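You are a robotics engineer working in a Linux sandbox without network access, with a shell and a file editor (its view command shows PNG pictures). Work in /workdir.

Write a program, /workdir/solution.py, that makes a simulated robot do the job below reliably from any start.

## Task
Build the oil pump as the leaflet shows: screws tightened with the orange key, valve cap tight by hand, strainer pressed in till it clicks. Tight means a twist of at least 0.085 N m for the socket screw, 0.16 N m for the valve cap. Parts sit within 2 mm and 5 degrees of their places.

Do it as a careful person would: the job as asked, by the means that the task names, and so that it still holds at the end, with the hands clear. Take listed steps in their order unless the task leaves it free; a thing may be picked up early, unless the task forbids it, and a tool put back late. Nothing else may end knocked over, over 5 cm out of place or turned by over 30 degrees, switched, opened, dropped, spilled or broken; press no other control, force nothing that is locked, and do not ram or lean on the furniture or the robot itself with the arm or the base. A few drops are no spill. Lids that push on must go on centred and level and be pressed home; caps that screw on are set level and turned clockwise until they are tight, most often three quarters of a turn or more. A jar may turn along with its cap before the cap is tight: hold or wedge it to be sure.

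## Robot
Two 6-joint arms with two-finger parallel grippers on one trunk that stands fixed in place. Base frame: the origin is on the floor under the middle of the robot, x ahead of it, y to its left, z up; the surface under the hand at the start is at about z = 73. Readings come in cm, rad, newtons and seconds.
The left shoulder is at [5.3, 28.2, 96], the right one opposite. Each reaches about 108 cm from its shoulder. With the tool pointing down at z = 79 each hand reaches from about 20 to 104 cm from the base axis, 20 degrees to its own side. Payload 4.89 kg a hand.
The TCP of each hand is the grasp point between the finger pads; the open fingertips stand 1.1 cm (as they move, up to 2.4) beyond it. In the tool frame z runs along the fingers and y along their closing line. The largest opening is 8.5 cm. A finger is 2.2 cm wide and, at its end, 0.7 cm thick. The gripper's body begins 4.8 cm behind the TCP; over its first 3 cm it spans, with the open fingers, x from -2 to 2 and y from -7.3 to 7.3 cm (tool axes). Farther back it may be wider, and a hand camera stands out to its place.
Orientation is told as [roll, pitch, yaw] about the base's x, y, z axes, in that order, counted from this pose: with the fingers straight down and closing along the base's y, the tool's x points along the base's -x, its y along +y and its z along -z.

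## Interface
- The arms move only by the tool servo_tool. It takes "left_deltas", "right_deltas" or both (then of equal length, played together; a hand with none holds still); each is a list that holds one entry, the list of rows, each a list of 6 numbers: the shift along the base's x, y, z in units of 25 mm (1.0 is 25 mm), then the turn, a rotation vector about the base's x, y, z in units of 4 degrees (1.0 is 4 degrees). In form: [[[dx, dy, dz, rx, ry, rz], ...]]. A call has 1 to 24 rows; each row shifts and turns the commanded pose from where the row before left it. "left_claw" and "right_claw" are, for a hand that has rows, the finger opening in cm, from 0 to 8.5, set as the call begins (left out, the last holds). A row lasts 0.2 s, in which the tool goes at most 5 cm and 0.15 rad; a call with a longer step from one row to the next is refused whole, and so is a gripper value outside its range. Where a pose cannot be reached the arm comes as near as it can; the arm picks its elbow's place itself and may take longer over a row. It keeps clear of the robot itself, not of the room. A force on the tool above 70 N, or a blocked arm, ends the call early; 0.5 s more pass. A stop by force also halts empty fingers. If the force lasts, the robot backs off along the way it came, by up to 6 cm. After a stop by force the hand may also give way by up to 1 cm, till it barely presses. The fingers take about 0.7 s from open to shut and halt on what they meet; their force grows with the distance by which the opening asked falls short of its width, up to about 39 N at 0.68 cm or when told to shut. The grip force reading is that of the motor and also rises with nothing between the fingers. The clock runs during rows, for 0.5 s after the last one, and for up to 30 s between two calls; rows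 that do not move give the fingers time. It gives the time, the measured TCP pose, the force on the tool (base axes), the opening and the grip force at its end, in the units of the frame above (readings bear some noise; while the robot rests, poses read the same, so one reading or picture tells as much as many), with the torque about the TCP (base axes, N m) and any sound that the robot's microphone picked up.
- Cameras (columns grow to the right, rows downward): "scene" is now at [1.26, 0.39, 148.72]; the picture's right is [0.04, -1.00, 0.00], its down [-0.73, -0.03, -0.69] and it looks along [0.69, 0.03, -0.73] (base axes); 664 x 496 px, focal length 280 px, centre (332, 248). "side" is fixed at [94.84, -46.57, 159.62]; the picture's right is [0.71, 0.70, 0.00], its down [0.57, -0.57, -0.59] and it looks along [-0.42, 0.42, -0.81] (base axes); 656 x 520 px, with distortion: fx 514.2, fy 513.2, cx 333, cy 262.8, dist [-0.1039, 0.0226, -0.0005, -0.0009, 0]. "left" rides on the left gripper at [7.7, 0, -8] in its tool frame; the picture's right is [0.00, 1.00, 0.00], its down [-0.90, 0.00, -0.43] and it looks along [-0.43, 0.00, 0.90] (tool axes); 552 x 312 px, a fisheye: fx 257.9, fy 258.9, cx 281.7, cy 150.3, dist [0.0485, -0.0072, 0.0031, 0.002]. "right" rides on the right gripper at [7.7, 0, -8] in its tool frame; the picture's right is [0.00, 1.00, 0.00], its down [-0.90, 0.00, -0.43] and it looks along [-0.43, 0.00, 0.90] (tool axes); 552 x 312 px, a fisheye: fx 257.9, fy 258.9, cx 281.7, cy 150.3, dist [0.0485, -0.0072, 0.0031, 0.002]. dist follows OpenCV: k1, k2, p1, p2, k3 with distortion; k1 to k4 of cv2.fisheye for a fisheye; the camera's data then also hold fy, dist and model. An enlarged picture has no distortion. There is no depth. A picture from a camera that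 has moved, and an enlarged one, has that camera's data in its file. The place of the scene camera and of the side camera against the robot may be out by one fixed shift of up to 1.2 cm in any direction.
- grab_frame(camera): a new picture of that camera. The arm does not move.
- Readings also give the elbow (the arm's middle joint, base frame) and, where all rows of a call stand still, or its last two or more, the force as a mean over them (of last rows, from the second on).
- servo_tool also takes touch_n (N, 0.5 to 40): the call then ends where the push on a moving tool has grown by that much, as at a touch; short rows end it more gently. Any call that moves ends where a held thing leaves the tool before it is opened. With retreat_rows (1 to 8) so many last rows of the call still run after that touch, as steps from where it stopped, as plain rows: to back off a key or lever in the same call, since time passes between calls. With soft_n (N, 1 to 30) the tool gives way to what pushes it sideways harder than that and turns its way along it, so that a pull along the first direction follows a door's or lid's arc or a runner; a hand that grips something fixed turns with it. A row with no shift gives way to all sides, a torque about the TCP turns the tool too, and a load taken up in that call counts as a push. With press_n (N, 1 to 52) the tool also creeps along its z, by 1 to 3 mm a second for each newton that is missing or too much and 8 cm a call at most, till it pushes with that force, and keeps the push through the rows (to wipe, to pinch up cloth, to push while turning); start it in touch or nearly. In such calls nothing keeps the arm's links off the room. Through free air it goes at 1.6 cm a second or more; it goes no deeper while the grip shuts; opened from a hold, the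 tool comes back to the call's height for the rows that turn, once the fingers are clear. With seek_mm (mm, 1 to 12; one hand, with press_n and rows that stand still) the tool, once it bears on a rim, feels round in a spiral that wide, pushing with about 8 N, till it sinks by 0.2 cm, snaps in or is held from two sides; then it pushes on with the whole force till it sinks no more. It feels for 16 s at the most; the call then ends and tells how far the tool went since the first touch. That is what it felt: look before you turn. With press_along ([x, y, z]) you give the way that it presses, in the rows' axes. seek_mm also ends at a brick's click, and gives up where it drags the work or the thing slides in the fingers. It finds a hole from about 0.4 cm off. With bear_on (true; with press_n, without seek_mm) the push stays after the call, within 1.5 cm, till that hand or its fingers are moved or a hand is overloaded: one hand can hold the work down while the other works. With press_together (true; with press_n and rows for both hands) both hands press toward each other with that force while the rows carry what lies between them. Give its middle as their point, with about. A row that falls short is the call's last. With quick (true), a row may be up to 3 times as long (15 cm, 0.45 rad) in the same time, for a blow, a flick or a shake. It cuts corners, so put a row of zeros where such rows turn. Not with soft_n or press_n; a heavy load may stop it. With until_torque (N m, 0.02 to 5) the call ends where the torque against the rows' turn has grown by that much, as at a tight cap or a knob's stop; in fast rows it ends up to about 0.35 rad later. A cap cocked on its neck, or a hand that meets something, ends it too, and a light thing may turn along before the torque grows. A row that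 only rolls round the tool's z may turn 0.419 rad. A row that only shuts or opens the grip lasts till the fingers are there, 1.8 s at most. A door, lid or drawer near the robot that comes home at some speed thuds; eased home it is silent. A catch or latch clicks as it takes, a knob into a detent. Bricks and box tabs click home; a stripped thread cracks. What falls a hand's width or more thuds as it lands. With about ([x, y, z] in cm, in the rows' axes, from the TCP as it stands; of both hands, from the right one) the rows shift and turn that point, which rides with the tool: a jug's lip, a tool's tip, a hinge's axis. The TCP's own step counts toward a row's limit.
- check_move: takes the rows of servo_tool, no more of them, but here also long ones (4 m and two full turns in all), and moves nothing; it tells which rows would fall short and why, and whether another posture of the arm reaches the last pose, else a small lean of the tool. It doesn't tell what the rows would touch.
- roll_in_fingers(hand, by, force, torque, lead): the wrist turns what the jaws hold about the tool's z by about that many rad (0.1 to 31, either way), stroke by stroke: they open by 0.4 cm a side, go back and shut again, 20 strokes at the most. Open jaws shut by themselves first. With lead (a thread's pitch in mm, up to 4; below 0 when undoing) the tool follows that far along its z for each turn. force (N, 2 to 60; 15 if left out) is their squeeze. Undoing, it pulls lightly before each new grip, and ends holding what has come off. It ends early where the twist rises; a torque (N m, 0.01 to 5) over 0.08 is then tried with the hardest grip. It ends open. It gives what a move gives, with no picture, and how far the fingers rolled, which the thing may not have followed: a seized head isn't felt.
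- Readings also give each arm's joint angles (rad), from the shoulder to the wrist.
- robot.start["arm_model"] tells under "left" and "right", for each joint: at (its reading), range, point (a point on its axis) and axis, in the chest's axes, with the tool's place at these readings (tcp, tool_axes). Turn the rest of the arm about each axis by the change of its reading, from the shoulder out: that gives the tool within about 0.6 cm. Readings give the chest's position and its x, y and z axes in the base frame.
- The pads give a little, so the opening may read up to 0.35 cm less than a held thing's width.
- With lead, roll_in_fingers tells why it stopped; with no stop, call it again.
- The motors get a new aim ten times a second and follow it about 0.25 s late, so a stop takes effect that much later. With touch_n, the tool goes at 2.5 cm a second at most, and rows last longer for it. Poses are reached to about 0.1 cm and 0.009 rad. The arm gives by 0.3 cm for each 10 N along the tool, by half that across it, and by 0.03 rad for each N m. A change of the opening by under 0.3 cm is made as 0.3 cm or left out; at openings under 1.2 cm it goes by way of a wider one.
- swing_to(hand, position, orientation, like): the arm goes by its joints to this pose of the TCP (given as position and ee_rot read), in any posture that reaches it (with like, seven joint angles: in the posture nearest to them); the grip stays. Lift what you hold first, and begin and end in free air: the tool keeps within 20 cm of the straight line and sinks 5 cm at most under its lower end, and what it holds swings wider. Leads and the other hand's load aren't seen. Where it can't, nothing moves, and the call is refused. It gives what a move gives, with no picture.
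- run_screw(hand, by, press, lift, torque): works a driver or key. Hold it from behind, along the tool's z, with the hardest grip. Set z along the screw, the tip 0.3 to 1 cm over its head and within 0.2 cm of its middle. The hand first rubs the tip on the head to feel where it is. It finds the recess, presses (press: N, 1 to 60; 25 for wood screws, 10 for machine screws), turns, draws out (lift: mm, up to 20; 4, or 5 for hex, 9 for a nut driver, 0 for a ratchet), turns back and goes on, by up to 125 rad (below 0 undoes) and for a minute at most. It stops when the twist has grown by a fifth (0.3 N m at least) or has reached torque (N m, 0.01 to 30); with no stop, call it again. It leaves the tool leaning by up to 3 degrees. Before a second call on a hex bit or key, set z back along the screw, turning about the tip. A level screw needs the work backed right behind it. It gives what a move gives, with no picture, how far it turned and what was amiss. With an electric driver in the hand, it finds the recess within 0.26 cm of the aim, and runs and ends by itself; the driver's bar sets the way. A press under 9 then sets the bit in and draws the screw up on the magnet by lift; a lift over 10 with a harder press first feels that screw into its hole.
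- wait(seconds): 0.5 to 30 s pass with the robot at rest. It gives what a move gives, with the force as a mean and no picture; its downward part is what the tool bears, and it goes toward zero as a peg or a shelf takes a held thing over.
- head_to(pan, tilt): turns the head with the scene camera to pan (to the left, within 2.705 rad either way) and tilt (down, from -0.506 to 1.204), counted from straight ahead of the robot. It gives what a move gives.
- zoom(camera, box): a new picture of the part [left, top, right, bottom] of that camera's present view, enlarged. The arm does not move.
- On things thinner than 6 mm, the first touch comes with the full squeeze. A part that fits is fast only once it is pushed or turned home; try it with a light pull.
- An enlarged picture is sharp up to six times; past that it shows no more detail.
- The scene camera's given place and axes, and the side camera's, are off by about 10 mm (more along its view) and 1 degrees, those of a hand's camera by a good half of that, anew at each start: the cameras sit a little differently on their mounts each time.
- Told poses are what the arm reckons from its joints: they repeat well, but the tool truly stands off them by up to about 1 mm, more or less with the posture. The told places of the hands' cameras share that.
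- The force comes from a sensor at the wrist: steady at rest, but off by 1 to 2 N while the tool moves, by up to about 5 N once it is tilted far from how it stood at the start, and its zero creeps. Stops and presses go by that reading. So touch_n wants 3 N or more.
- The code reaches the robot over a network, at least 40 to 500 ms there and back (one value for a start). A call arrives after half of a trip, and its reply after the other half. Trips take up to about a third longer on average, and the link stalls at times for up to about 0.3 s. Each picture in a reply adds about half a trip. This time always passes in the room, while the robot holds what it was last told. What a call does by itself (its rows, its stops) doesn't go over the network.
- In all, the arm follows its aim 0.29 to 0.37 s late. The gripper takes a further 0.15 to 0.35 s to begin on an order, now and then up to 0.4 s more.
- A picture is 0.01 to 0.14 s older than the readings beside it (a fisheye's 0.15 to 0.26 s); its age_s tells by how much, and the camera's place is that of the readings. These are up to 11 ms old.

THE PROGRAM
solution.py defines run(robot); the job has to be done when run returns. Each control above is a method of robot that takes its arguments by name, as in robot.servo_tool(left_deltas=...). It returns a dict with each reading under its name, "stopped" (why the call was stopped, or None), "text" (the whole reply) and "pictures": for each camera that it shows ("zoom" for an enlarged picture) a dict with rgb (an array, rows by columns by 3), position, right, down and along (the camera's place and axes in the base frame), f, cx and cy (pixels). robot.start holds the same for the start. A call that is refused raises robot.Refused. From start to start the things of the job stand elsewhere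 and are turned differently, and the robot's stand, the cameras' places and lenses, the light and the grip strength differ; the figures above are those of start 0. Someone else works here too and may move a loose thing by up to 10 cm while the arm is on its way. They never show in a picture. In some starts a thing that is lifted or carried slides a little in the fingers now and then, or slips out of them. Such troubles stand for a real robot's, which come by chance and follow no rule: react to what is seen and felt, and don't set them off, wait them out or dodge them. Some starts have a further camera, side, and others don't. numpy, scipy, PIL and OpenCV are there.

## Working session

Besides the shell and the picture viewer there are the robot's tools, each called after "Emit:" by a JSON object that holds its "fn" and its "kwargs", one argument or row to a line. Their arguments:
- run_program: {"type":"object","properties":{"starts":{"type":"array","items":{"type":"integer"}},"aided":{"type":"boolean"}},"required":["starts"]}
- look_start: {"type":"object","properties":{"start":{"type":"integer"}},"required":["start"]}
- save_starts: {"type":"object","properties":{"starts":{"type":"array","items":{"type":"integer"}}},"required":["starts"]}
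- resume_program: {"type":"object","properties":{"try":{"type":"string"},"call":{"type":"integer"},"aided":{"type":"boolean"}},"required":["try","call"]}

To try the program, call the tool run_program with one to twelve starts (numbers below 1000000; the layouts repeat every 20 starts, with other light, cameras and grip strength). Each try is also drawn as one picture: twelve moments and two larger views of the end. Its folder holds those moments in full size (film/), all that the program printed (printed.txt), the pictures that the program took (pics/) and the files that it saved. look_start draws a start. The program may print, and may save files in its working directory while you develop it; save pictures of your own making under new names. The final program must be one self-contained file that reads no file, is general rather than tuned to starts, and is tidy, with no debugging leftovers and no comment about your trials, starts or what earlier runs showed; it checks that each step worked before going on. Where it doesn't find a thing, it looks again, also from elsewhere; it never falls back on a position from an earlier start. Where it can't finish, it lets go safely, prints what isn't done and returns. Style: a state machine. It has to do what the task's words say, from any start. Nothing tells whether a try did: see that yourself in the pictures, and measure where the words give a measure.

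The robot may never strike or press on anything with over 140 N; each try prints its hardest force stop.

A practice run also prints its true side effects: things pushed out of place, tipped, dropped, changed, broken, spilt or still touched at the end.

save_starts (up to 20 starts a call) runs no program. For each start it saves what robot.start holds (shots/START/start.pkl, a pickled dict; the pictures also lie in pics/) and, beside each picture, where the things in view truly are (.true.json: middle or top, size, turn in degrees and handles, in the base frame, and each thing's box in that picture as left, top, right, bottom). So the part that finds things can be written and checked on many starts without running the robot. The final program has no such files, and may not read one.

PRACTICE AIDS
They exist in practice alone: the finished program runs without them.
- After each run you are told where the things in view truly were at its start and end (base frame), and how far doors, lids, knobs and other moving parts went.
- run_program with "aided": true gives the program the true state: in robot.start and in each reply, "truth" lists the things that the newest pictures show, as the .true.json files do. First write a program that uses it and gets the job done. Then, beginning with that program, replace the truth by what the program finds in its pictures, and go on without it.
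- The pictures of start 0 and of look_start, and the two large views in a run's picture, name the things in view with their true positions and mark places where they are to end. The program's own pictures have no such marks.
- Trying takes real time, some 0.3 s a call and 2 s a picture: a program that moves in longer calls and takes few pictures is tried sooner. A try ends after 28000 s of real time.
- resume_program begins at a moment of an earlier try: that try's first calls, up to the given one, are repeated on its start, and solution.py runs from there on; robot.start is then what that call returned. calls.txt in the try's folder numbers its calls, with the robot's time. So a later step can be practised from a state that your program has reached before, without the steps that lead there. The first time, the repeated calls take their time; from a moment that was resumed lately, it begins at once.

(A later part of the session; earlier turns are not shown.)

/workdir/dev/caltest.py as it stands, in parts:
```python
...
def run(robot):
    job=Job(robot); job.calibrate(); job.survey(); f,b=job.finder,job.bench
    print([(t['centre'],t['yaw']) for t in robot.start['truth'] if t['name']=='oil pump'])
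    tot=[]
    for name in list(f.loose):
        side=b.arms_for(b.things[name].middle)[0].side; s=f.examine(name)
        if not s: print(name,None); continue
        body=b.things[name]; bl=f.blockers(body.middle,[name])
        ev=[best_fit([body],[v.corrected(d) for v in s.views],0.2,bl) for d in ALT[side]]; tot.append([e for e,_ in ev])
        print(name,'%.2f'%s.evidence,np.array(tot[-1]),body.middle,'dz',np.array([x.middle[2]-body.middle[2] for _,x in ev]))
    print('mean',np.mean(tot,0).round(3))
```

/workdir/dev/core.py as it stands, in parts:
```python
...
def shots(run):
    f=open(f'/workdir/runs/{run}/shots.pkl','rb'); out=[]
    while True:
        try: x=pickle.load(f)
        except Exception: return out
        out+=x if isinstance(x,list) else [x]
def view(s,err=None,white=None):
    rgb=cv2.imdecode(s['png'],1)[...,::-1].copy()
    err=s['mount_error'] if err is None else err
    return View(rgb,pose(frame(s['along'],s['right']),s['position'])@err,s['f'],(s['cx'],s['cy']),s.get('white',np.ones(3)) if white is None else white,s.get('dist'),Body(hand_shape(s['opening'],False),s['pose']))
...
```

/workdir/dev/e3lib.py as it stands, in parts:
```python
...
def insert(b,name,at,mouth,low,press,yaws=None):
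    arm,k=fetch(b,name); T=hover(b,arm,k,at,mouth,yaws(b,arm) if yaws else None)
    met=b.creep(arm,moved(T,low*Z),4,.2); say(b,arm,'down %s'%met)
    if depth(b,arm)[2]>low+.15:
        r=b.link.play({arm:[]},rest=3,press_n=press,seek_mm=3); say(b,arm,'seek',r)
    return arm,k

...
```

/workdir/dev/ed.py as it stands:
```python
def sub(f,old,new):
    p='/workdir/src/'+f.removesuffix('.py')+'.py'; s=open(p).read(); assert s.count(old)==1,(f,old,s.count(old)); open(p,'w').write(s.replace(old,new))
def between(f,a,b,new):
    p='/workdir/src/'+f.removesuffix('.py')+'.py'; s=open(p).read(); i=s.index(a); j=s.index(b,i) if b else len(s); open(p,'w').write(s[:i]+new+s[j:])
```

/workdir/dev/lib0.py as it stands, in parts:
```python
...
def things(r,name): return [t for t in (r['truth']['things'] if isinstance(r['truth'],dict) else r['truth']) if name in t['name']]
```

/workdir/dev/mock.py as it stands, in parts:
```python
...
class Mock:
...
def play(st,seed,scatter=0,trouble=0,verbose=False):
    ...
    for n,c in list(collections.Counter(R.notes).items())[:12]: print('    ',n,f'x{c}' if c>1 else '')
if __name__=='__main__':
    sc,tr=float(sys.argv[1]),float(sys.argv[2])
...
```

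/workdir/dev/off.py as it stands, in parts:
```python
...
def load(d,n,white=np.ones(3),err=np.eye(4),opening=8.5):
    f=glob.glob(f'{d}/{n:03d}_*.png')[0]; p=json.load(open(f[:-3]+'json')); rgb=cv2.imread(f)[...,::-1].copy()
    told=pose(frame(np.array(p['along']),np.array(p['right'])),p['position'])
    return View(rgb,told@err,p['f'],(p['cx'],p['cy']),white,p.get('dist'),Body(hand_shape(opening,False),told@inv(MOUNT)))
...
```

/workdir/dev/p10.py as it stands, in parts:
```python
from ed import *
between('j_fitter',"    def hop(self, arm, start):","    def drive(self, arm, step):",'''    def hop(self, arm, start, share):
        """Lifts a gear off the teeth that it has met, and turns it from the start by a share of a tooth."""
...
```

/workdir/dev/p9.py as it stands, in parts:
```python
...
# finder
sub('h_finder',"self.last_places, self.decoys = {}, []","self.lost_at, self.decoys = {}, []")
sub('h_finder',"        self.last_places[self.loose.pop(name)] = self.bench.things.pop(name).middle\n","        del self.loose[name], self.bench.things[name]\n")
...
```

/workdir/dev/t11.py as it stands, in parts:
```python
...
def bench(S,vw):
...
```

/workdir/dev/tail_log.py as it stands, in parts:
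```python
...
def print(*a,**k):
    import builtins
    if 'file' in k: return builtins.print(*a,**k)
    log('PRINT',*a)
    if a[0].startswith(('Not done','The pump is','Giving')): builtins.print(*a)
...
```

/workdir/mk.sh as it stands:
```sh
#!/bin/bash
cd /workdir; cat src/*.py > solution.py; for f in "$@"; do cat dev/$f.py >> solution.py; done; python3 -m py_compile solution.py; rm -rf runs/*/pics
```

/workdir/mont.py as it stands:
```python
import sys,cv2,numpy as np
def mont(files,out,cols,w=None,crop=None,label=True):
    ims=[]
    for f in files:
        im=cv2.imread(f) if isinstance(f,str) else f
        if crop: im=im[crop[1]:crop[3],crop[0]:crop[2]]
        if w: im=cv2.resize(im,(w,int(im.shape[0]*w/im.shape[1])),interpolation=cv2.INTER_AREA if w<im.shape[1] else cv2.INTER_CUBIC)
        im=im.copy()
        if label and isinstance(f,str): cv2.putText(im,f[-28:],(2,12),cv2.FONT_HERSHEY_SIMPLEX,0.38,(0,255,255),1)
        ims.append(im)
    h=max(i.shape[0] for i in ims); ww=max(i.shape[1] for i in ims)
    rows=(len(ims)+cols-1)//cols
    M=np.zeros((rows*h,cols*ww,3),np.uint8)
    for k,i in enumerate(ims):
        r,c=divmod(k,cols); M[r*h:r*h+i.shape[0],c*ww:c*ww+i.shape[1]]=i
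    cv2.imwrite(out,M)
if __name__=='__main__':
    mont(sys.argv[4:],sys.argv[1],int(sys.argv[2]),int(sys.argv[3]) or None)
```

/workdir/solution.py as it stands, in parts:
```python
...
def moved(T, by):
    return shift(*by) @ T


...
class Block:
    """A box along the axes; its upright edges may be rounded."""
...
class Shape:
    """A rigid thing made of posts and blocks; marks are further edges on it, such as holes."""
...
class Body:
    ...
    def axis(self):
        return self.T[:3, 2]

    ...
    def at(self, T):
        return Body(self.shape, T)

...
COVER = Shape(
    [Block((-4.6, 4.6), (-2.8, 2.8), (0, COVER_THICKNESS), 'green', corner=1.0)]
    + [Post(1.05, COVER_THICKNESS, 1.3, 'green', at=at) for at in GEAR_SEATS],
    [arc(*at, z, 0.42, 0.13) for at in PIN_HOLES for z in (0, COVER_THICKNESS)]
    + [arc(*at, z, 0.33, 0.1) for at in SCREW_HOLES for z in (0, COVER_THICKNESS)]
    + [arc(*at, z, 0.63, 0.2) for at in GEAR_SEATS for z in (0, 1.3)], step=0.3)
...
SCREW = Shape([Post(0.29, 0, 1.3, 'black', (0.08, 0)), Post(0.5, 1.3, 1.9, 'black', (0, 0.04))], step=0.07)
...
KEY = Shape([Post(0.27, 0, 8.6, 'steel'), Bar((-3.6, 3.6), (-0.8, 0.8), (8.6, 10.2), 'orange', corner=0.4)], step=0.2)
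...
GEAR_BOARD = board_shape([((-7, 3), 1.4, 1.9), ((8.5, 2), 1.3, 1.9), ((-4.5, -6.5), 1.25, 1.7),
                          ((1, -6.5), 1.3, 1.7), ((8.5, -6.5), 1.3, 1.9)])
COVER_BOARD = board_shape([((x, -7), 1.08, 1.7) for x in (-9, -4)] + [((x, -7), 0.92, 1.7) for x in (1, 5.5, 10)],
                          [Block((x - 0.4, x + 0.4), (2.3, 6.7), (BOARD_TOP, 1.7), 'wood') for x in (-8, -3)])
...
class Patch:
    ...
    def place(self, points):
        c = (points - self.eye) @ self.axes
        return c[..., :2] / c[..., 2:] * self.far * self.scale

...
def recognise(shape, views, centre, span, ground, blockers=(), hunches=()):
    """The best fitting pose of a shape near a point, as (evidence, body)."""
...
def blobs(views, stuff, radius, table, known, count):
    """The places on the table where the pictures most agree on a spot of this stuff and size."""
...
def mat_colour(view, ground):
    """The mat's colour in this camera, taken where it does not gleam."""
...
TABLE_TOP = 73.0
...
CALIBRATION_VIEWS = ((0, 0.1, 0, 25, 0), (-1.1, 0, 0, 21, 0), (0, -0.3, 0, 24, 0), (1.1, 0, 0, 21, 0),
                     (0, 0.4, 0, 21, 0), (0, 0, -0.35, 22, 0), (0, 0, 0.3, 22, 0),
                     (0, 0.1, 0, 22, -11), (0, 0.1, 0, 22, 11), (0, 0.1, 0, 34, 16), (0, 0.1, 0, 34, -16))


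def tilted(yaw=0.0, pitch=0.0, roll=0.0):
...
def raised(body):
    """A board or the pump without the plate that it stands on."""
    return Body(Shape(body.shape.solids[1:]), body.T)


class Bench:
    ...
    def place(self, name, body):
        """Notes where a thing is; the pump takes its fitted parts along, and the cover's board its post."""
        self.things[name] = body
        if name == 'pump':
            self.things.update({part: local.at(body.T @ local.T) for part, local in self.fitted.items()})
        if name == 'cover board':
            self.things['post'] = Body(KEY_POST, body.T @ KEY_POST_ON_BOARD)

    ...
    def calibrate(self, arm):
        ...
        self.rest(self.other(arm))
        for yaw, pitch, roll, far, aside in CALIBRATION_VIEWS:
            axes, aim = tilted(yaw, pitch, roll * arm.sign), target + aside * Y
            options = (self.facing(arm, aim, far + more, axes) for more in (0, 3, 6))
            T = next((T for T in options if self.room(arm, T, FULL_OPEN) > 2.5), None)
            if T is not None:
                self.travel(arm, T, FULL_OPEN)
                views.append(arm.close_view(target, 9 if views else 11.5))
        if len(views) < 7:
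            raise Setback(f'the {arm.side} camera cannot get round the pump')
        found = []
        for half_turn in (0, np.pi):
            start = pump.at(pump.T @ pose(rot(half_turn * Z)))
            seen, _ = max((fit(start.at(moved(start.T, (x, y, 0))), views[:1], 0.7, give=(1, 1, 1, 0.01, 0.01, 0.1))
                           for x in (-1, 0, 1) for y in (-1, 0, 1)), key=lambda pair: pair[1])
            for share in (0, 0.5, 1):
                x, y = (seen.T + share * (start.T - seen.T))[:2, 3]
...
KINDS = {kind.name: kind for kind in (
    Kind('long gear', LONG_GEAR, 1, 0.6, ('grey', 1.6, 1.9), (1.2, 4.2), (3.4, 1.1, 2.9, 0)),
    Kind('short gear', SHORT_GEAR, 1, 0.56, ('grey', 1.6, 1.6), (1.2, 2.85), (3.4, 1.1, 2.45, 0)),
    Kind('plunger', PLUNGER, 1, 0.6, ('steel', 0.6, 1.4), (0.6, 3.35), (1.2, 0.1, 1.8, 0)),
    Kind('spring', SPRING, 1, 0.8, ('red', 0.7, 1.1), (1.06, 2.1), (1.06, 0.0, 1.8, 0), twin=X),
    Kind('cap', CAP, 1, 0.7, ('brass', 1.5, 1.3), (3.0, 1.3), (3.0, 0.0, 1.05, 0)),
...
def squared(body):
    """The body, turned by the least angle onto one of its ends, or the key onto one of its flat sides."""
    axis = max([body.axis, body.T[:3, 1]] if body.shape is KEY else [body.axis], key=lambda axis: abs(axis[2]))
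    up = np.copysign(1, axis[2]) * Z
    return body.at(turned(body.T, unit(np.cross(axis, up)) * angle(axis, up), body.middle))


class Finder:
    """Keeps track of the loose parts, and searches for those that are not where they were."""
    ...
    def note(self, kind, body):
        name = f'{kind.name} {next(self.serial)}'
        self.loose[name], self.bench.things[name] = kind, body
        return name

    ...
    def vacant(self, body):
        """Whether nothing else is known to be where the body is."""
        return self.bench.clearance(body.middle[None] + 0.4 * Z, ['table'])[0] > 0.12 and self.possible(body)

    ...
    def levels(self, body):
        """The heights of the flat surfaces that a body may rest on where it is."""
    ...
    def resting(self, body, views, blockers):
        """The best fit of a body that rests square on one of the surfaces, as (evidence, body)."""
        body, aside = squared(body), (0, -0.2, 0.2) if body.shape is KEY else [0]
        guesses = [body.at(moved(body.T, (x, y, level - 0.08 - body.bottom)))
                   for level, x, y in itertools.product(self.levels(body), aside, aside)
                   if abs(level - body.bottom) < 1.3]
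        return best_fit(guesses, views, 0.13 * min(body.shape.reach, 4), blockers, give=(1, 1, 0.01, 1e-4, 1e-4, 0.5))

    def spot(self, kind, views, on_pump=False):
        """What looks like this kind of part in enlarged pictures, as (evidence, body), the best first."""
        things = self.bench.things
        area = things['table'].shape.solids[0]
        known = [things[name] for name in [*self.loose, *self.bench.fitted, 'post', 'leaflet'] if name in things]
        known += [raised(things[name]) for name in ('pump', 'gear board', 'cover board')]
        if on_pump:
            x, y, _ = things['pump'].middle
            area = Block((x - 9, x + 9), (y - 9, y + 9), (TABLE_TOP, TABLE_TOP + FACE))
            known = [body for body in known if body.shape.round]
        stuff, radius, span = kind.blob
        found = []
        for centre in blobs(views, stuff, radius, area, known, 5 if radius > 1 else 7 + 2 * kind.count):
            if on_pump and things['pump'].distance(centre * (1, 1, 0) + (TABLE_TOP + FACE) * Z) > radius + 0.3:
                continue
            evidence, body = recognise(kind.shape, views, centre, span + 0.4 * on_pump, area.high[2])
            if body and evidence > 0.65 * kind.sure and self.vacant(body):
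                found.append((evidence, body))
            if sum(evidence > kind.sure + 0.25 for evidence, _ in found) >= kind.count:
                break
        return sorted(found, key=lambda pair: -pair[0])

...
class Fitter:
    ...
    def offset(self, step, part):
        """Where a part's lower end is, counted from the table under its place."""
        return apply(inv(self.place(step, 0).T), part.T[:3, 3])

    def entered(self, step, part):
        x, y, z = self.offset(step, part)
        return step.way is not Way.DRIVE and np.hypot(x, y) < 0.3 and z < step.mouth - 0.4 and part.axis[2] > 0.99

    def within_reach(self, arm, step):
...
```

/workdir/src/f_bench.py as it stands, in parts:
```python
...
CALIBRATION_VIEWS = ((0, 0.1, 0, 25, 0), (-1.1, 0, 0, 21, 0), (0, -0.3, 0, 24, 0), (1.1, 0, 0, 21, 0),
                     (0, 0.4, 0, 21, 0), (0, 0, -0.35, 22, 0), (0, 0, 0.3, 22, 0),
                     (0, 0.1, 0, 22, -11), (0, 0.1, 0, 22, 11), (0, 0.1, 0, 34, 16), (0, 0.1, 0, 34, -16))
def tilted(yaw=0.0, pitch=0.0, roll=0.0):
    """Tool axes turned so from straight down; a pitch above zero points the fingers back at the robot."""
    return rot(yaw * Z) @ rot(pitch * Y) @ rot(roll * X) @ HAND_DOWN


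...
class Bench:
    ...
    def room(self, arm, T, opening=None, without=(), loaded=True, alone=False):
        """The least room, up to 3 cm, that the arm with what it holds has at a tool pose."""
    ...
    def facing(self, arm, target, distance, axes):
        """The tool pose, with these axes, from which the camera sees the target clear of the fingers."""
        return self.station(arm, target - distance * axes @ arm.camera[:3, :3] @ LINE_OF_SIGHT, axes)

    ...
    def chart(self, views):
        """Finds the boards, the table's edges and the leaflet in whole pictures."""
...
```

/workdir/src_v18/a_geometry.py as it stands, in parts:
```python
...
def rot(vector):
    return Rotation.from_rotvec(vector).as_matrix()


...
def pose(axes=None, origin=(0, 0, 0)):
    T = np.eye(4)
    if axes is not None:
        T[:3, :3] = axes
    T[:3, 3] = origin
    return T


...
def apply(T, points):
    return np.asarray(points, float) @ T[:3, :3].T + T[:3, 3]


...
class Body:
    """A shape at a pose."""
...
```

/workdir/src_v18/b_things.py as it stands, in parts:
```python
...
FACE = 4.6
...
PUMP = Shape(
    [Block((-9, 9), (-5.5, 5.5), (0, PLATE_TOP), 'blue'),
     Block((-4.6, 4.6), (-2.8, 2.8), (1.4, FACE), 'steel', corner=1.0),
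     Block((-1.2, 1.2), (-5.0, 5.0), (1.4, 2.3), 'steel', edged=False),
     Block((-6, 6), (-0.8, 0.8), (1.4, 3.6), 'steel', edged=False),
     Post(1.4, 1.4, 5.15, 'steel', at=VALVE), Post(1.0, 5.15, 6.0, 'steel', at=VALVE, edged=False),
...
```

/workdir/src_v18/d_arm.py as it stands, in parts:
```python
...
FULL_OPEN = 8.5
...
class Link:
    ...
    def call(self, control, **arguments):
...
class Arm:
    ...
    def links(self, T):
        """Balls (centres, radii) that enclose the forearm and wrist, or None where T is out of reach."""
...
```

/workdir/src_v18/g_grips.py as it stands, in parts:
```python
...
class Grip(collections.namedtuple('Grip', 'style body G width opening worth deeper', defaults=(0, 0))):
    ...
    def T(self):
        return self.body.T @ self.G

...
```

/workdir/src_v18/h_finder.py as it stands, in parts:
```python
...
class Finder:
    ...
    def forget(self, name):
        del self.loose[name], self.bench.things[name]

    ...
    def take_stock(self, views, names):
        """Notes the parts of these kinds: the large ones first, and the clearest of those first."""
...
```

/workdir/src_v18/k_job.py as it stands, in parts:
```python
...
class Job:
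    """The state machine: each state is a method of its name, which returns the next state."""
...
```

```bash
cd /workdir; export OMP_NUM_THREADS=1 OPENBLAS_NUM_THREADS=1; cp dev/solution_v18.py solution.py; sed -n 70,175p dev/mock.py | cut -c1-220
```

```text
        T=s.T[a]; own=[s.held[a][0]] if a in s.held else []
        pts,rad=hand_balls(round(s.open[a],1)); pts=apply(T,pts)
        for name,o in [*s.fixed.items(),*((p[0].name,p[1]) for p in s.parts if not any(p is q for q in own))]:
            if o.distance(T[:3,3])<26 and (o.distance(pts)-rad*.3).min()<-.06: return 'hand',name
        if own:
            p=own[0]; step,z=s.seat(p)
            if step: return ('load','seat') if z<(step.rest if step.way is not Way.DRIVE else 0)-.02 and step.title not in s.done else None
            pts=apply(p[1].T,p[0].shape.surface(.3))
            for name,o in [*s.fixed.items(),*((q[0].name,q[1]) for q in s.parts if q is not p)]:
                if p[0].name=='key' and name=='screw' and np.linalg.norm((o.T-p[1].T)[:2,3])<.6: continue
                if o.distance(T[:3,3])<15 and o.distance(pts).min()<-.12: return 'load',name
    def servo_tool(s,**k):
        s.clock+=.9; rows={a:k[a+'_deltas'][0] for a in s.T if a+'_deltas' in k}; n=len(next(iter(rows.values())))
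        assert 1<=n<=24 and all(len(r)==n for r in rows.values())
        for a in rows:
            for r in rows[a]:
                if np.linalg.norm(r[:3])*2.5>5 or np.radians(np.linalg.norm(r[3:])*4)>.15: raise s.Refused(f'row too long {r}')
            if a+'_claw' in k: s.claw(a,k[a+'_claw']); s.clock+=.8
        for i in range(n):
            for a in rows:
                r=np.array(rows[a][i]); old=s.T[a]; s.clock+=max(.2,np.linalg.norm(r[:3]) if 'touch_n' in k else 0)/len(rows)
                if not r.any(): continue
                s.put(a,pose(rot(np.radians(4*r[3:]))@old[:3,:3],old[:3,3]+2.5*r[:3])); h=s.hit(a)
                if h and 'press_n' not in k:
                    if h[1]!='seat' and not(s.tag.endswith('LAY_DOWN') and h[1]=='table') and k.get('touch_n')!=3: s.note(f'{a} {h} {"touch" if "touch_n" in k else "CRASH"}')
                    s.put(a,old); return s.reply('force')
                if s.trouble and a in s.held and 'touch_n' not in k and s.rng.random()<.002*s.trouble and len(s.held)==1:
                    p=s.held.pop(a)[0]; s.note('(slip) '+p[0].name); s.open[a]=0.03; s.drop(p,p[1].middle,5); return s.reply('the held thing left')
        if s.trouble and s.tag.endswith('PICK') and 'touch_n' not in k and not s.held and s.rng.random()<.03*s.trouble:
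            p=min(s.parts,key=lambda p:np.linalg.norm(p[1].middle-s.T[a][:3,3]))
            if p[0].name!='key' and not s.seat(p)[0] and np.linalg.norm(p[1].middle-s.T[a][:3,3])>3: s.note('(moved) '+p[0].name); s.drop(p,p[1].middle,7,abs(p[1].axis[2])<.9)
        if 'press_n' in k and a in s.held:
            step,z=s.seat(s.held[a][0])
            if step and step.way is Way.CLICK and k['press_n']>=19 and step.title not in s.done:
                s.done.add(step.title); s.put(a,moved(s.T[a],(step.home-z)*Z)); return s.reply(text='heard: snap\n')
        return s.reply()
    def wait(s,seconds): s.clock+=seconds; return s.reply()
    def run_screw(s,hand,**k):
        s.clock+=60; step,z=s.seat(s.held[hand][0]); assert step and step.way is Way.DRIVE and 6.6<z<7.6,(step,z)
        s.turn[step.title]+=1; s.put(hand,moved(s.T[hand],(5.65-z)*Z)@pose(rot(s.rng.normal(0,.012,3)*(1,1,0))))
        tight=s.turn[step.title]>2
        if tight: s.done.add(step.title)
        return s.reply('the twist has grown' if tight else None,turned=11.)
    def roll_in_fingers(s,hand,**k):
        s.clock+=50; s.turn['cap']+=1; p=s.held[hand][0] if hand in s.held else s.cap; s.cap=p; s.held.pop(hand,None); s.open[hand]=3.8
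        d=-.275*Z; p[1]=p[1].at(moved(p[1].T,d)); s.T[hand]=moved(s.T[hand],d)
        return s.reply('the twist at the wrist rose' if s.turn['cap']>1 else None,**{'fingers rolled':12.})
    def pic(s,a,name,box=None):
        s.clock+=.5; s.pics+=1; C=s.T[a]@s.mount[a]; r=s.reply()
        r['pictures']={name:dict(rgb=np.zeros((552,552,3),np.uint8),position=C[:3,3],right=C[:3,0],along=C[:3,2],f=300,cx=276,cy=276)}; return r
    def zoom(s,camera,box):
        assert 0<=box[0]<box[2]<=552 and 0<=box[1]<box[3]<=312,box
        return s.pic(camera,'zoom')
    def grab_frame(s,camera): return s.pic(camera,camera)
R=None
def truth_of(body,views):
    h=getattr(views[0],'holder',None); F=inv(R.T[h]) if h else np.eye(4)
    c=[b.at(F@b.T) for b in R.bodies() if b.shape is body.shape]; return min(c,key=lambda b:np.linalg.norm(b.middle-body.middle))
_lv=Arm.load_view
def _load_view(s,holder,*a):
    v=_lv(s,holder,*a); v.holder=holder.side; return v
Arm.load_view=_load_view
def bore_down(cap,views): return cap
def fit(body,views,slack,blockers=(),give=(1,1,1,.5,.5,.5),axes=None,about=None):
    assert views and all(isinstance(v,View) for v in views); [b.T for b in blockers]
    t=truth_of(body,views); k=[k for k in KINDS.values() if k.shape is body.shape]
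    if k: t=min(k[0].twins(t),key=lambda x:turn_between(x.T,body.T) if not x.shape.round else angle(x.axis,body.axis))
    if body.shape is KEY_POST: t=t.at(pose(body.T[:3,:3],t.T[:3,3]))
    if body.shape.round: t=t.at(pose(frame(t.axis,body.T[:3,0]),t.T[:3,3]))
    if np.linalg.norm(t.middle-body.middle)>2*slack+.2 or turn_between(t.T,body.T)>(.4 if give[3]>1e-3 else .03 if k else .4): return body,.05
    return t.at(moved(t.T,R.rng.normal(0,.015,3))),.7
def colour_match(body,views,blockers=()): return .6*(np.linalg.norm(truth_of(body,views).middle-body.middle)<.15)
def scan(shape,views,centre,span,ground,odd=False,keep=4): return [b for b in R.bodies() if b.shape is shape and np.linalg.norm((b.middle-centre)[:2])<span+.5]
def blobs(views,stuff,radius,table,known,count):
    eye=np.mean([v.eye for v in views],0)+(8,0,0)
    return [p[1].middle for p in R.parts if p[0].blob[0]==stuff and np.abs(p[1].middle-eye)[:2].max()<26]
def calibrate(pump,views,slack,blockers=()): return R.fixed['pump'],np.eye(4),.8
def mat_colour(*a): return np.ones(3)
Bench.spot_pump=lambda s,v:R.fixed['pump'].at(R.fixed['pump'].T)
def _chart(s,v): s.things.update({n:b for n,b in R.fixed.items() if n!='pump'})
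Bench.chart=_chart; Bench.refine_board=lambda *a:None
Finder.clutter=lambda s,b,v:np.zeros((0,3))
_cal=Bench.calibrate
def _c(s,arm): _cal(s,arm); arm.mount_error=np.eye(4); return np.eye(4)
Bench.calibrate=_c
def wrap(name):
    f=getattr(Job,name)
    def g(s):
        R.tag=f'{s.step.title if s.step else ""} {name.upper()}'; t=time.process_time(); c=R.clock
        try: return f(s)
        except Setback as e: R.note(f'setback {e}'); raise
        except Exception: R.note('BUG '+traceback.format_exc()[-700:]); raise Stop('bug')
        finally:
            R.states[name]+=1; R.cpu[name]+=time.process_time()-t
            if R.verbose: print(R.tag,s.arm.side,'%.0fs cpu %.1f'%(R.clock-c,time.process_time()-t),flush=True)
    setattr(Job,name,g)
for _s in State:
    if _s is not State.DONE: wrap(_s.name.lower())
def play(st,seed,scatter=0,trouble=0,verbose=False):
    global R,print
    R=Mock(st,seed,scatter,trouble,verbose); R.states=collections.Counter(); R.cpu=collections.Counter(); t=time.time()
    import io
    try:
        with contextlib.redirect_stdout(sys.stdout if verbose else io.StringIO()): job=Job(R); R.job=job; job.run()
    except Stop as e: R.note(f'STOP {e}')
    bad=[p[0].name for p in R.parts if not R.seat(p)[0]]
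```

```bash
cd /workdir; export OMP_NUM_THREADS=1 OPENBLAS_NUM_THREADS=1; cat > /tmp/m.py <<'E'
src=open('/workdir/dev/mock.py').read(); exec(src[:src.index('def play(')])
import io
for st in range(20):
    R=Mock(st,0); R.states=collections.Counter(); R.cpu=collections.Counter(); job=Job(R); b=job.bench
    b.things['pump']=R.fixed['pump']; b.chart(None); out=[]
    for arm in b.arms:
        for a in b.arms: R.T[a.side]=a.home
        b.link.call('wait',seconds=1)
        target=apply(b.things['pump'].T,FACE*Z); s=''
        for yaw,pitch,roll,far,aside in CALIBRATION_VIEWS:
            axes=tilted(yaw,pitch,roll*arm.sign); c='-'
            for ch,share in (('#',1),('+',.65)):
                Ts=[b.facing(arm,target+share*aside*Y,far+m,axes) for m in (0,3,6)]
                if any(b.room(arm,T,FULL_OPEN)>2.5 for T in Ts): c=ch; break
            if c=='-': c='r' if all(arm.links(T) is None for T in Ts) else 'o' if any(b.room(arm,T,FULL_OPEN,alone=True)>2.5 for T in Ts) else 'x'
            s+=c
        out.append(s)
    print(st,target[:2].round(),*out)
E
python3 /tmp/m.py
```

```text
0 [67. -1.] ####r#####r ####r####+#
1 [70. -2.] ####r##+##r ####r####r#
2 [63.  4.] ########### #########+#
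3 [66.  3.] ##########+ ####r####r#
4 [63.  7.] ########### ####r####r#Traceback (most recent call last):
  File "/tmp/m.py", line 4, in <module>
    R=Mock(st,0); R.states=collections.Counter(); R.cpu=collections.Counter(); job=Job(R); b=job.bench
  File "<string>", line 10, in __init__
FileNotFoundError: [Errno 2] No such file or directory: '/workdir/dev/world5.pkl'
```

```bash
cd /workdir; export OMP_NUM_THREADS=1 OPENBLAS_NUM_THREADS=1; cat > /tmp/m.py <<'E'
src=open('/workdir/dev/mock.py').read(); exec(src[:src.index('def play(')])
import io,json
V=CALIBRATION_VIEWS[:7]+((0,0.1,0,22,-11),(0,0.1,0,22,11),(0,-0.2,0,22,-11),(0,-0.2,0,22,11),(0,-0.2,0,33,15),(0,-0.2,0,33,-15))
for st in range(20):
    t=[x for f in glob.glob(f'/workdir/shots/{st}/pics/*.true.json') for x in (lambda j:j if isinstance(j,list) else j['things'])(json.load(open(f))) if x['name']=='oil pump'][0]
    R=Mock(0,0); R.states=collections.Counter(); R.cpu=collections.Counter(); job=Job(R); b=job.bench
    b.things['pump']=Body(PUMP,pose(rot(np.radians(t['yaw'])*Z),(*t['centre'][:2],73))); b.things['table']=R.fixed['table']; out=[]
    for arm in b.arms:
        for a in b.arms: R.T[a.side]=a.home
        b.link.call('wait',seconds=1)
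        target=apply(b.things['pump'].T,FACE*Z); s=''
        for yaw,pitch,roll,far,aside in V:
            axes=tilted(yaw,pitch,roll*arm.sign); c='-'
            Ts=[b.facing(arm,target+aside*Y,far+m,axes) for m in (0,3,6)]
            c='#' if any(b.room(arm,T,FULL_OPEN)>2.5 for T in Ts) else 'r' if all(arm.links(T) is None for T in Ts) else 'o' if any(b.room(arm,T,FULL_OPEN,alone=True)>2.5 for T in Ts) else 'x'
            s+=c
        out.append(s[:7]+' '+s[7:9]+' '+s[9:]+'   ')
    print('%2d'%st,target[:2].round(),*out)
E
python3 /tmp/m.py
```

```text
 0 [67. -2.] ####r## ## ####    ####r## ## ####   
 1 [70. -2.] ####r## r# ####    ####r## ## ####   
 2 [63.  4.] ####### ## ####    ####### ## ##o#   
 3 [66.  3.] ####### ## ####    ####r## ## ####   
 4 [63.  7.] ####### ## ####    ####r## ## ##o#   
 5 [57. 14.] ####### ## ####    ####### ## #oo#   
 6 [58.  5.] ####### ## ####    ####### ## ##o#   
 7 [60. -7.] ####### ## ###o    ####### ## ####   
 8 [66.  0.] ####### ## ####    ####r## ## ####   
 9 [54.  1.] ####### ## ####    ####### ## ##o#   
10 [56.  4.] ####### ## ####    ####### ## ##o#   
11 [67.  9.] ####### ## ####    ####r#r #r ##o#   
12 [64. 10.] ####### ## ####    ####r#r #r ##o#   
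13 [52. -6.] ####### ## ###o    ####### ## ##o#   
14 [70.  3.] ####r## ## ####    ####r## #r ####   
15 [67. -2.] ####r## ## ####    ####r## ## ####   
16 [62. 14.] ####### ## ####    ####r#r #r #oo#   
17 [57.  8.] ####### ## ####    ####### ## #oo#   
18 [60.  4.] ####### ## ####    ####### ## ##o#   
19 [ 61. -10.] ####r## ## ###o    ####### ## ####   
```

```bash
cd /workdir; export OMP_NUM_THREADS=1 OPENBLAS_NUM_THREADS=1; for s in 114 111 110 24; do mv runs/020_start$s/pics keep/018/r$s; done; cat > /tmp/e.py <<'E'
import sys; sys.path.insert(0,'/workdir/dev')
from ed import *
sub('f_bench','''                     (0, 0.4, 0, 21, 0), (0, 0, -0.35, 22, 0), (0, 0, 0.3, 22, 0),
                     (0, 0.1, 0, 22, -11), (0, 0.1, 0, 22, 11), (0, 0.1, 0, 34, 16), (0, 0.1, 0, 34, -16))
''','''                     (0, 0.4, 0, 21, 0), (0, 0, -0.35, 22, 0), (0, 0, 0.3, 22, 0),
                     (0, 0.1, 0, 22, -11), (0, -0.2, 0, 22, -11), (0, -0.2, 0, 33, -15),
                     (0, -0.2, 0, 33, 15), (0, -0.2, 0, 22, 11), (0, 0.1, 0, 22, 11))
''')
sub('f_bench','if len(views) < 7:','if len(views) < 6:')
sub('j_fitter','''        x, y, z = self.offset(step, part)
        return np.hypot(x, y) < 0.25 and -0.3 - 0.4 * (part.shape is SCREW) < z - step.home < 0.3
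''','''        """Whether a part is at its place within the error of the pictures; the key need only stand in its post."""
        x, y, z = self.offset(step, part)
        aside, along = (0.6, 0.7) if step.base == 'post' else (0.25, 0.3)
        return np.hypot(x, y) < aside and -along - 0.4 * (part.shape is SCREW) < z - step.home < along
''')
sub('h_finder','''        body, aside = squared(body), (0, -0.2, 0.2) if body.shape is KEY else [0]
        guesses = [body.at(moved(body.T, (x, y, level - 0.08 - body.bottom)))
                   for level, x, y in itertools.product(self.levels(body), aside, aside)
                   if abs(level - body.bottom) < 1.3]
''','''        top = (body.shape.high[2] if body.axis[2] > 0 else body.shape.low[2]) * Z
        seen_top, body = apply(body.T, top), squared(body)
        shifts = [(0, 0), (seen_top - apply(body.T, top))[:2]]
        if body.shape is KEY:
            shifts = itertools.product((0, -0.2, 0.2), repeat=2)
        guesses = [body.at(moved(body.T, (x, y, level - 0.08 - body.bottom)))
                   for level, (x, y) in itertools.product(self.levels(body), shifts) if abs(level - body.bottom) < 1.3]
''')
E
python3 /tmp/e.py; cat src/*.py > /tmp/solution.py; sed -i 's#sys.path.insert(0,./workdir.)#sys.path.insert(0,"/tmp")#' dev/off.py
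ls keep/018/r114 | grep png | head -50 | tr '\n' ' '
cat > /tmp/a.py <<'E'
sys_path=__import__('sys').path; sys_path.insert(0,'/workdir/dev')
from off import *
d='/workdir/keep/018/r114'
fs=sorted(f.split('/')[-1] for f in glob.glob(d+'/*.png')); wides=[int(f[:3]) for f in fs if f.endswith('right.png')]; print(wides)
white=mat_colour(load(d,wides[1]),TABLE_TOP); err=pose(rot(np.radians([0.46,0.26,-0.51])),(-0.13,-0.15,-0.3))
close=[load(d,w+k,white,err) for w in wides[2:4] for k in (1,2,3,4)]
class B(Bench):
    def __init__(s): s.things={}; s.fitted={}
b=B(); b.things['table']=Body(Shape([Block((35,108),(-55,70),(69,73))]),pose())
b.place('pump',Body(PUMP,pose(rot(np.radians(12.5)*Z),(69.6,3.15,73)))); b.place('cover board',Body(COVER_BOARD,pose(rot(-np.pi/2*Z),(71,-22,73)))); b.place('gear board',Body(GEAR_BOARD,pose(rot(np.radians(-86)*Z),(69.5,30.5,73))))
f=Finder(b); f.note(KINDS['key'],Body(KEY,pose(rot(-np.pi/2*Z),(75,-29,73.9))))
f.note(KINDS['cover'],Body(COVER,pose(rot(np.radians(17)*Z),(80,-18.3,74.3))))
k=KINDS['screw']; things=b.things
known=[things[n] for n in [*f.loose,'post']]+[raised(things[n]) for n in('pump','gear board','cover board')]
for c in blobs(close,'black',.55,things['table'].shape.solids[0],known,13):
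    e,x=recognise(SCREW,close,c,.8,73); print(c,round(e,2),x and x.middle,x and x.axis,x and f.vacant(x))
E
python3 /tmp/a.py
```

```text
000_left.png 000_right.png 000_scene.png 000_side.png 002_left.png 003_right.png 007_zoom.png 010_zoom.png 012_zoom.png 015_zoom.png 017_zoom.png 020_zoom.png 022_zoom.png 024_zoom.png 027_zoom.png 031_zoom.png 034_zoom.png 036_zoom.png 039_zoom.png 041_zoom.png 044_zoom.png 046_zoom.png 048_zoom.png 051_right.png 052_zoom.png 053_zoom.png 054_zoom.png 055_zoom.png 057_right.png 058_zoom.png 059_zoom.png 060_zoom.png 061_zoom.png 065_left.png 066_zoom.png 067_zoom.png 068_zoom.png 069_zoom.png 072_left.png 073_zoom.png 074_zoom.png 075_zoom.png 076_zoom.png 080_zoom.png 083_zoom.png 085_zoom.png 088_zoom.png 090_zoom.png 092_zoom.png 095_zoom.png [0, 3, 51, 57]
[ 71.6 -28.9  74.8] 1.02 [ 72.21 -28.99  74.19] [-0.96 -0.09  0.26] True
[65.   0.2 74.8] 0.64 [65.1   0.78 73.76] [-0.06 -0.42  0.91] False
[ 69.2 -25.6  74.8] 0.94 [ 69.5  -25.95  73.48] [-0.24  0.19  0.95] False
[72.2  0.2 74.8] 0.67 [72.44  0.44 74.91] [-0.94 -0.27 -0.22] True
[68.6 -0.1 74.1] 0.6 [68.76 -0.2  74.24] [-0.03 -0.37  0.93] False
[ 71.9 -18.7  74.1] 0.96 [ 71.83 -18.65  73.51] [-0.14 -0.02  0.99] False
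[75.5  2.9 74.1] 0.47 [75.35  2.19 74.21] [-0.21  0.94  0.26] False
[ 88.4 -15.4  75.5] 0.59 [ 88.1  -15.09  75.13] [ 0.24 -0.96 -0.11] True
[ 88.1 -10.3  75.5] 0.52 [ 88.31 -10.4   75.18] [-0.33 -0.14  0.93] True
[77.9  3.5 74.8] 0.53 [77.83  3.96 73.86] [0.92 0.22 0.33] False
[88.4 -4.  75.5] 0.54 [88.73 -3.99 74.76] [-0.55 -0.15  0.82] True
[ 88.1 -12.7  75.5] 0.49 [ 88.54 -12.59  74.86] [-0.37 -0.02  0.93] True
[ 83.9 -46.3  73.4] 0.58 [ 83.97 -46.42  73.34] [0.04 0.48 0.87] True
```

```bash
cd /workdir; cat dev/rv.py; ls dev; ls -la runs/016_start20 runs/017_start20 runs/015_start23 | head -40
```

```text
# helpers to look at a logged run
from core import *
import os
_cwd=os.getcwd(); os.makedirs('/tmp/mt',exist_ok=True); os.chdir('/tmp/mt'); _src=open('/workdir/dev/tail_log.py').read()
exec(_src[_src.index('_SHAPES='):_src.index('_SNAPS=')]+_src[_src.index('class _Wrap'):_src.index('def _wrap_state')]); _N=[0]; _LINK=[0]; os.chdir(_cwd)
import pickle as _pk
class Rb:
    start={}
    class Refused(Exception): pass
def at(run,call):
    """job as it was at the last state begun at or before call"""
    f=open(f'/workdir/runs/{run}/snaps.pkl','rb'); pickle.load(f); n=0
    with contextlib.suppress(EOFError):
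        while True:
            d=pickle.load(f)
            if d['n']>call: break
            n=d['n']
    return _restore(Rb(),run,n,True)[0]
@functools.lru_cache(2)
def SS(run): return {s['call']:s for s in shots(run)}
def views(run,a,b): return [(c,view(s)) for c,s in SS(run).items() if a<=c<=b]
def setpose(job,run,c): job.bench.link.readings.update(SS(run)[c]['readings'])
def label(im,t): cv2.putText(im,t,(2,12),0,.42,(0,255,255)); return im
def plain(v,n=300): return cv2.resize(gam(v.rgb[...,::-1]),(n,int(n*v.rgb.shape[0]/v.rgb.shape[1])),interpolation=cv2.INTER_AREA)
import re as _re
@functools.lru_cache(4)
def REP(run):
    out={}
    for block in open(f'/workdir/runs/{run}/replies.txt').read().split('--- ')[1:]:
        head,*lines=block.split('\n'); d={'head':head}
        for l in lines:
            m=_re.match(r'\s*([\w ]+): (\[[-\d., ]*\]|[-\d.]+)$',l)
            if m: d[m[1]]=json.loads(m[2])
        out[int(head.split()[0])]=d
    return out
def setrep(job,run,c): job.bench.link.readings.update(REP(run)[c])
L.sh
agg.py
cal.pkl
caltest.py
col.pkl
core.py
drops.py
e1.py
e2.py
e3.py
e3lib.py
e4.py
ed.py
fitdim.py
he.json
ld.py
lib0.py
m1.py
m2.py
mock.py
mt.py
o1.txt
o2.txt
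off.py
ortho.py
own.pkl
p1.py
p10.py
p2.py
p3.py
p4.py
p5.py
p6.py
p7.py
p8.py
p9.py
poses.pkl
rv.py
settle.py
sheet.py
solution_v18.py
t1.py
t10.py
t11.py
t12.py
t13.py
t2.py
t20.py
t21.py
t22.py
t3.py
t30.py
t31.py
t32.py
t33.py
t34.py
t35.py
t36.py
t37.py
t38.py
t4.py
t40.py
t41.py
t42.py
t43.py
t44.py
t45.py
t46.py
t47.py
t5.py
t50.py
t51.py
t52.py
t53.py
t54.py
t55.py
t56.py
t57.py
t58.py
t59.py
t6.py
t60.py
t61.py
t62.py
t63.py
t64.py
t65.py
t7.py
t8.py
t9.py
t_cal.py
t_show.py
tail_log.py
until.py
world0.pkl
world1.pkl
world12.pkl
world13.pkl
world16.pkl
world17.pkl
world2.pkl
world3.pkl
world4.pkl
world6.pkl
world7.pkl
world9.pkl
runs/015_start23:
total 68080
drwxr-xr-x  3 agent agent     4096 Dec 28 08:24 .
drwxr-xr-x 73 agent agent     4096 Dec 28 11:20 ..
-rw-r--r--  1 agent agent    32365 Jan  1  1970 calls.txt
drwxr-xr-x  2 agent agent     4096 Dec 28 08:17 film
-rw-r--r--  1 agent agent  1437797 Jan  1  1970 film.png
-rw-r--r--  1 agent agent    42097 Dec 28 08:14 log.txt
-rw-r--r--  1 agent agent      293 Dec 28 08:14 printed.txt
-rw-r--r--  1 agent agent   855698 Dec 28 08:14 replies.txt
-rw-r--r--  1 agent agent 59895568 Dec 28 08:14 shots.pkl
-rw-r--r--  1 agent agent  7279949 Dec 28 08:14 snaps.pkl
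-rw-r--r--  1 agent agent   129545 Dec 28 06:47 solution.py

runs/016_start20:
total 56064
drwxr-xr-x  3 agent agent     4096 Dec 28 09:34 .
drwxr-xr-x 73 agent agent     4096 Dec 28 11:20 ..
-rw-r--r--  1 agent agent    22847 Jan  1  1970 calls.txt
drwxr-xr-x  2 agent agent     4096 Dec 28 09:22 film
-rw-r--r--  1 agent agent  1450547 Jan  1  1970 film.png
-rw-r--r--  1 agent agent    37456 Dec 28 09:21 log.txt
-rw-r--r--  1 agent agent       19 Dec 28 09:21 printed.txt
-rw-r--r--  1 agent agent   646343 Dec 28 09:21 replies.txt
-rw-r--r--  1 agent agent 48970725 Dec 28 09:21 shots.pkl
-rw-r--r--  1 agent agent  6104195 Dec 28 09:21 snaps.pkl
-rw-r--r--  1 agent agent   132972 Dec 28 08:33 solution.py

runs/017_start20:
total 11912
drwxr-xr-x  3 agent agent    4096 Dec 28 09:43 .
drwxr-xr-x 73 agent agent    4096 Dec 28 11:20 ..
-rw-r--r--  1 agent agent    2697 Jan  1  1970 calls.txt
drwxr-xr-x  2 agent agent    4096 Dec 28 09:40 film
-rw-r--r--  1 agent agent 1454288 Jan  1  1970 film.png
-rw-r--r--  1 agent agent    3795 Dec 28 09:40 log.txt
-rw-r--r--  1 agent agent      41 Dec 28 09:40 printed.txt
-rw-r--r--  1 agent agent   76458 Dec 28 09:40 replies.txt
-rw-r--r--  1 agent agent 7262827 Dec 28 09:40 shots.pkl
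-rw-r--r--  1 agent agent 3224370 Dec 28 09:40 snaps.pkl
```

```bash
cd /workdir; export OMP_NUM_THREADS=1 OPENBLAS_NUM_THREADS=1; cat dev/core.py | cut -c1-200 | head -30; cat > dev/stock.py <<'E'
# take_stock on the saved surveys, against the layouts' truth
import sys; sys.path.insert(0,'/workdir/dev')
from rv import *
NAME={'long-shafted pump gear':'long gear','short-shafted pump gear':'short gear','locating pin':'pin','pump cover':'cover','relief plunger':'plunger','relief spring':'spring','socket screw':'screw','valve cap':'cap','oil strainer':'strainer'}
def truth(s):
    out={}
    for f in glob.glob(f'/workdir/shots/{s%20}/pics/*.true.json'):
        j=json.load(open(f))
        for x in (j if isinstance(j,list) else j['things']):
            if x['name'] in NAME: out[tuple(x['centre'])]=NAME[x['name']]
    return out
tot=collections.Counter()
for run in sys.argv[1:]:
    sv=[(s['side'],s) for s in shots(run) if s['tag'].strip()=='SURVEY']; last=max(s['call'] for _,s in sv)
    job=at(run,last+1); f=job.finder
    for n in list(f.loose):
        if f.loose[n].name!='key': f.forget(n)
    t0=time.process_time()
    for side,names in (('right',('cover','pin','screw')),('left',('long gear','short gear','plunger','spring','cap','strainer'))):
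        f.take_stock([view(s) for sd,s in sv if sd==side and 'dist' not in s or sd==side and s.get('dist') is None][-8:],names)
    T=truth(int(run.split('start')[1])); bad=[]
    for n,k in f.loose.items():
        if k.name=='key': continue
        m=job.bench.things[n].middle; d=min([np.linalg.norm((m-c)[:2]) for c,kk in T.items() if kk==k.name]+[99])
        if d<1.2: tot['ok']+=1; tot['err']+=d
        else: bad.append(k.name); tot['false']+=1
    miss=[k.name for k in KINDS.values() for _ in range(k.count-len(f.known(k)))]; tot['miss']+=len(miss)
    print(run,'false',bad,'missing',miss,'%.0fs'%(time.process_time()-t0),flush=True)
print(dict(tot))
E
R1=$(ls runs | grep -E '^015_' | tr '\n' ' '); R2=$(ls runs | grep -E '^016_' | tr '\n' ' '); (python3 dev/stock.py $R1 > /tmp/s1.txt 2>&1 &) ; timeout 560 python3 dev/stock.py $R2 > /tmp/s2.txt 2>&1; cat /tmp/s1.txt /tmp/s2.txt | cut -c1-200
```

```text
import glob,pickle,sys,json,time
sys.path.insert(0,'/workdir'); sys.path.insert(0,'/workdir/dev')
for _f in sorted(glob.glob('/workdir/src/*.py')): exec(compile(open(_f).read(),_f,'exec'))
from mont import mont
np.set_printoptions(precision=3,suppress=True,linewidth=170)
STARTS=[0,1,2,3,4,6,7,9,12,13,16,17]
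def gam(im,g=0.7): return (255*(im/255.)**g).astype(np.uint8)
def shots(run):
    f=open(f'/workdir/runs/{run}/shots.pkl','rb'); out=[]
    while True:
        try: x=pickle.load(f)
        except Exception: return out
        out+=x if isinstance(x,list) else [x]
def view(s,err=None,white=None):
    rgb=cv2.imdecode(s['png'],1)[...,::-1].copy()
    err=s['mount_error'] if err is None else err
    return View(rgb,pose(frame(s['along'],s['right']),s['position'])@err,s['f'],(s['cx'],s['cy']),s.get('white',np.ones(3)) if white is None else white,s.get('dist'),Body(hand_shape(s['opening'],False
def draw(v,bodies,blockers=(),r=1.0,crop=None,size=None):
    im=gam(v.rgb[...,::-1]).copy()
    for b in bodies:
        p,t=v.outline(b,blockers)
        for u in v.project(apply(b.T,p)): cv2.circle(im,(int(u[0]*16),int(u[1]*16)),int(16*r),(255,0,255),-1,cv2.LINE_AA,4)
    if crop:
        b=bodies[0]; u=v.project(b.middle); h=crop*b.shape.reach*v.f/np.linalg.norm(b.middle-v.eye)
        n=size or 250; k=n/(2*h)
        im=cv2.warpAffine(im,np.array([[k,0,n/2-k*u[0]],[0,k,n/2-k*u[1]]]),(n,n),flags=cv2.INTER_AREA if k<1 else cv2.INTER_CUBIC)
    return im
def tpose(t):
    return pose(rot(np.radians(t['yaw'])*Z),np.array(t['centre'])-[0,0,t['size'][2]/2])
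015_start23 false ['screw'] missing [] 20s
015_start24 false [] missing [] 18s
015_start25 false [] missing [] 20s
015_start28 false ['plunger'] missing [] 17s
015_start30 false ['plunger'] missing [] 15s
015_start31 false [] missing [] 14s
015_start34 false [] missing [] 11s
015_start35 false [] missing [] 18s
015_start38 false [] missing ['long gear'] 11s
015_start39 false [] missing [] 23s
{'ok': 116, 'err': np.float64(22.492942109321763), 'false': 3, 'miss': 1}
016_start20 false ['plunger'] missing [] 20s
016_start27 false [] missing [] 16s
016_start29 false [] missing [] 18s
016_start32 false [] missing [] 19s
016_start33 false [] missing [] 18s
016_start36 false [] missing [] 13s
016_start41 false ['plunger'] missing [] 19s
016_start42 false [] missing [] 16s
016_start46 false [] missing [] 22s
016_start77 false [] missing [] 24s
{'ok': 118, 'err': np.float64(21.304657957738005), 'false': 2, 'miss': 0}
```

```bash
cd /workdir; export OMP_NUM_THREADS=1 OPENBLAS_NUM_THREADS=1; cat > /tmp/e.py <<'E'
import sys; sys.path.insert(0,'/workdir/dev')
from ed import *
sub('h_finder','''            evidence, body = recognise(kind.shape, views, centre, span + 0.4 * on_pump, area.high[2])
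''','''            evidence, body = recognise(kind.shape, views, centre, span + 0.4 * on_pump, area.high[2])
            if body and evidence > kind.sure and body.bottom < self.levels(body).min() - 0.5:
                evidence, body = recognise(kind.shape, views, centre, span, self.levels(body).min())
''')
E
python3 /tmp/e.py; cat src/*.py > /tmp/solution.py; cat >> /tmp/a.py <<'E'
for e,x in f.spot(k,close): print('spot',round(e,2),x.middle,x.axis)
E
python3 /tmp/a.py | grep spot; R1=$(ls runs | grep -E '^015_' | tr '\n' ' '); R2=$(ls runs | grep -E '^016_' | tr '\n' ' '); (python3 dev/stock.py $R1 > /tmp/s1.txt 2>&1 &) ; timeout 540 python3 dev/stock.py $R2 > /tmp/s2.txt 2>&1; cat /tmp/s1.txt /tmp/s2.txt | grep -v 'false \[\] missing \[\]' | cut -c1-200
```

```text
spot 1.02 [ 72.21 -28.99  74.19] [-0.96 -0.09  0.26]
spot 0.93 [ 71.12 -18.62  74.21] [ 0.97 -0.06  0.24]
spot 0.84 [ 69.66 -25.4   74.17] [-0.62 -0.79 -0.03]
spot 0.67 [72.44  0.44 74.91] [-0.94 -0.27 -0.22]
spot 0.59 [ 88.1  -15.09  75.13] [ 0.24 -0.96 -0.11]
spot 0.58 [ 83.97 -46.42  73.34] [0.04 0.48 0.87]
spot 0.54 [88.73 -3.99 74.76] [-0.55 -0.15  0.82]
spot 0.52 [ 88.31 -10.4   75.18] [-0.33 -0.14  0.93]
spot 0.49 [ 88.54 -12.59  74.86] [-0.37 -0.02  0.93]
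015_start28 false ['plunger'] missing [] 25s
015_start30 false ['plunger'] missing [] 23s
015_start38 false [] missing ['long gear'] 17s
{'ok': 117, 'err': np.float64(22.365103551059644), 'miss': 1, 'false': 2}
016_start20 false ['plunger'] missing [] 29s
016_start41 false ['plunger'] missing [] 29s
{'ok': 118, 'err': np.float64(21.304759514222592), 'false': 2, 'miss': 0}
```

```bash
cd /workdir; export OMP_NUM_THREADS=1 OPENBLAS_NUM_THREADS=1; tail -12 dev/mock.py | cut -c1-200; cat > /tmp/m.py <<'E'
src=open('/workdir/dev/mock.py').read(); exec(src[:src.index("if __name__")] if "if __name__" in src else src)
import sys
play(int(sys.argv[1]),1)
E
(timeout 400 python3 /tmp/m.py 0 > /tmp/m0.txt 2>&1 &); timeout 400 python3 /tmp/m.py 12 2>&1 | tail -8 | cut -c1-250; sleep 5; tail -8 /tmp/m0.txt | cut -c1-250; ./mk.sh tail_log
```

```text
    R=Mock(st,seed,scatter,trouble,verbose); R.states=collections.Counter(); R.cpu=collections.Counter(); t=time.time()
    import io
    try:
        with contextlib.redirect_stdout(sys.stdout if verbose else io.StringIO()): job=Job(R); R.job=job; job.run()
    except Stop as e: R.note(f'STOP {e}')
    bad=[p[0].name for p in R.parts if not R.seat(p)[0]]
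    print(f'== {st} {seed}','OK' if not bad and not job.todo and not job.undone else f'FAIL {bad}',f'{R.clock:.0f}s {R.calls} calls {R.pics} pics cpu {time.time()-t:.0f}',{k:R.states[k] for k in('hand
    for n,c in list(collections.Counter(R.notes).items())[:12]: print('    ',n,f'x{c}' if c>1 else '')
if __name__=='__main__':
    sc,tr=float(sys.argv[1]),float(sys.argv[2])
    for a in sys.argv[3:]:
        st,_,seed=a.rstrip('v').partition(':'); play(int(st),int(seed or 0),sc,tr,a.endswith('v'))
== 12 1 OK 1812s 679 calls 247 pics cpu 43 {'hand_over': 4, 'lay_down': 3, 'measure': 1, 'find': 16}
== 0 1 OK 1679s 615 calls 236 pics cpu 36 {'hand_over': 4, 'lay_down': 0, 'measure': 1, 'find': 13}
```

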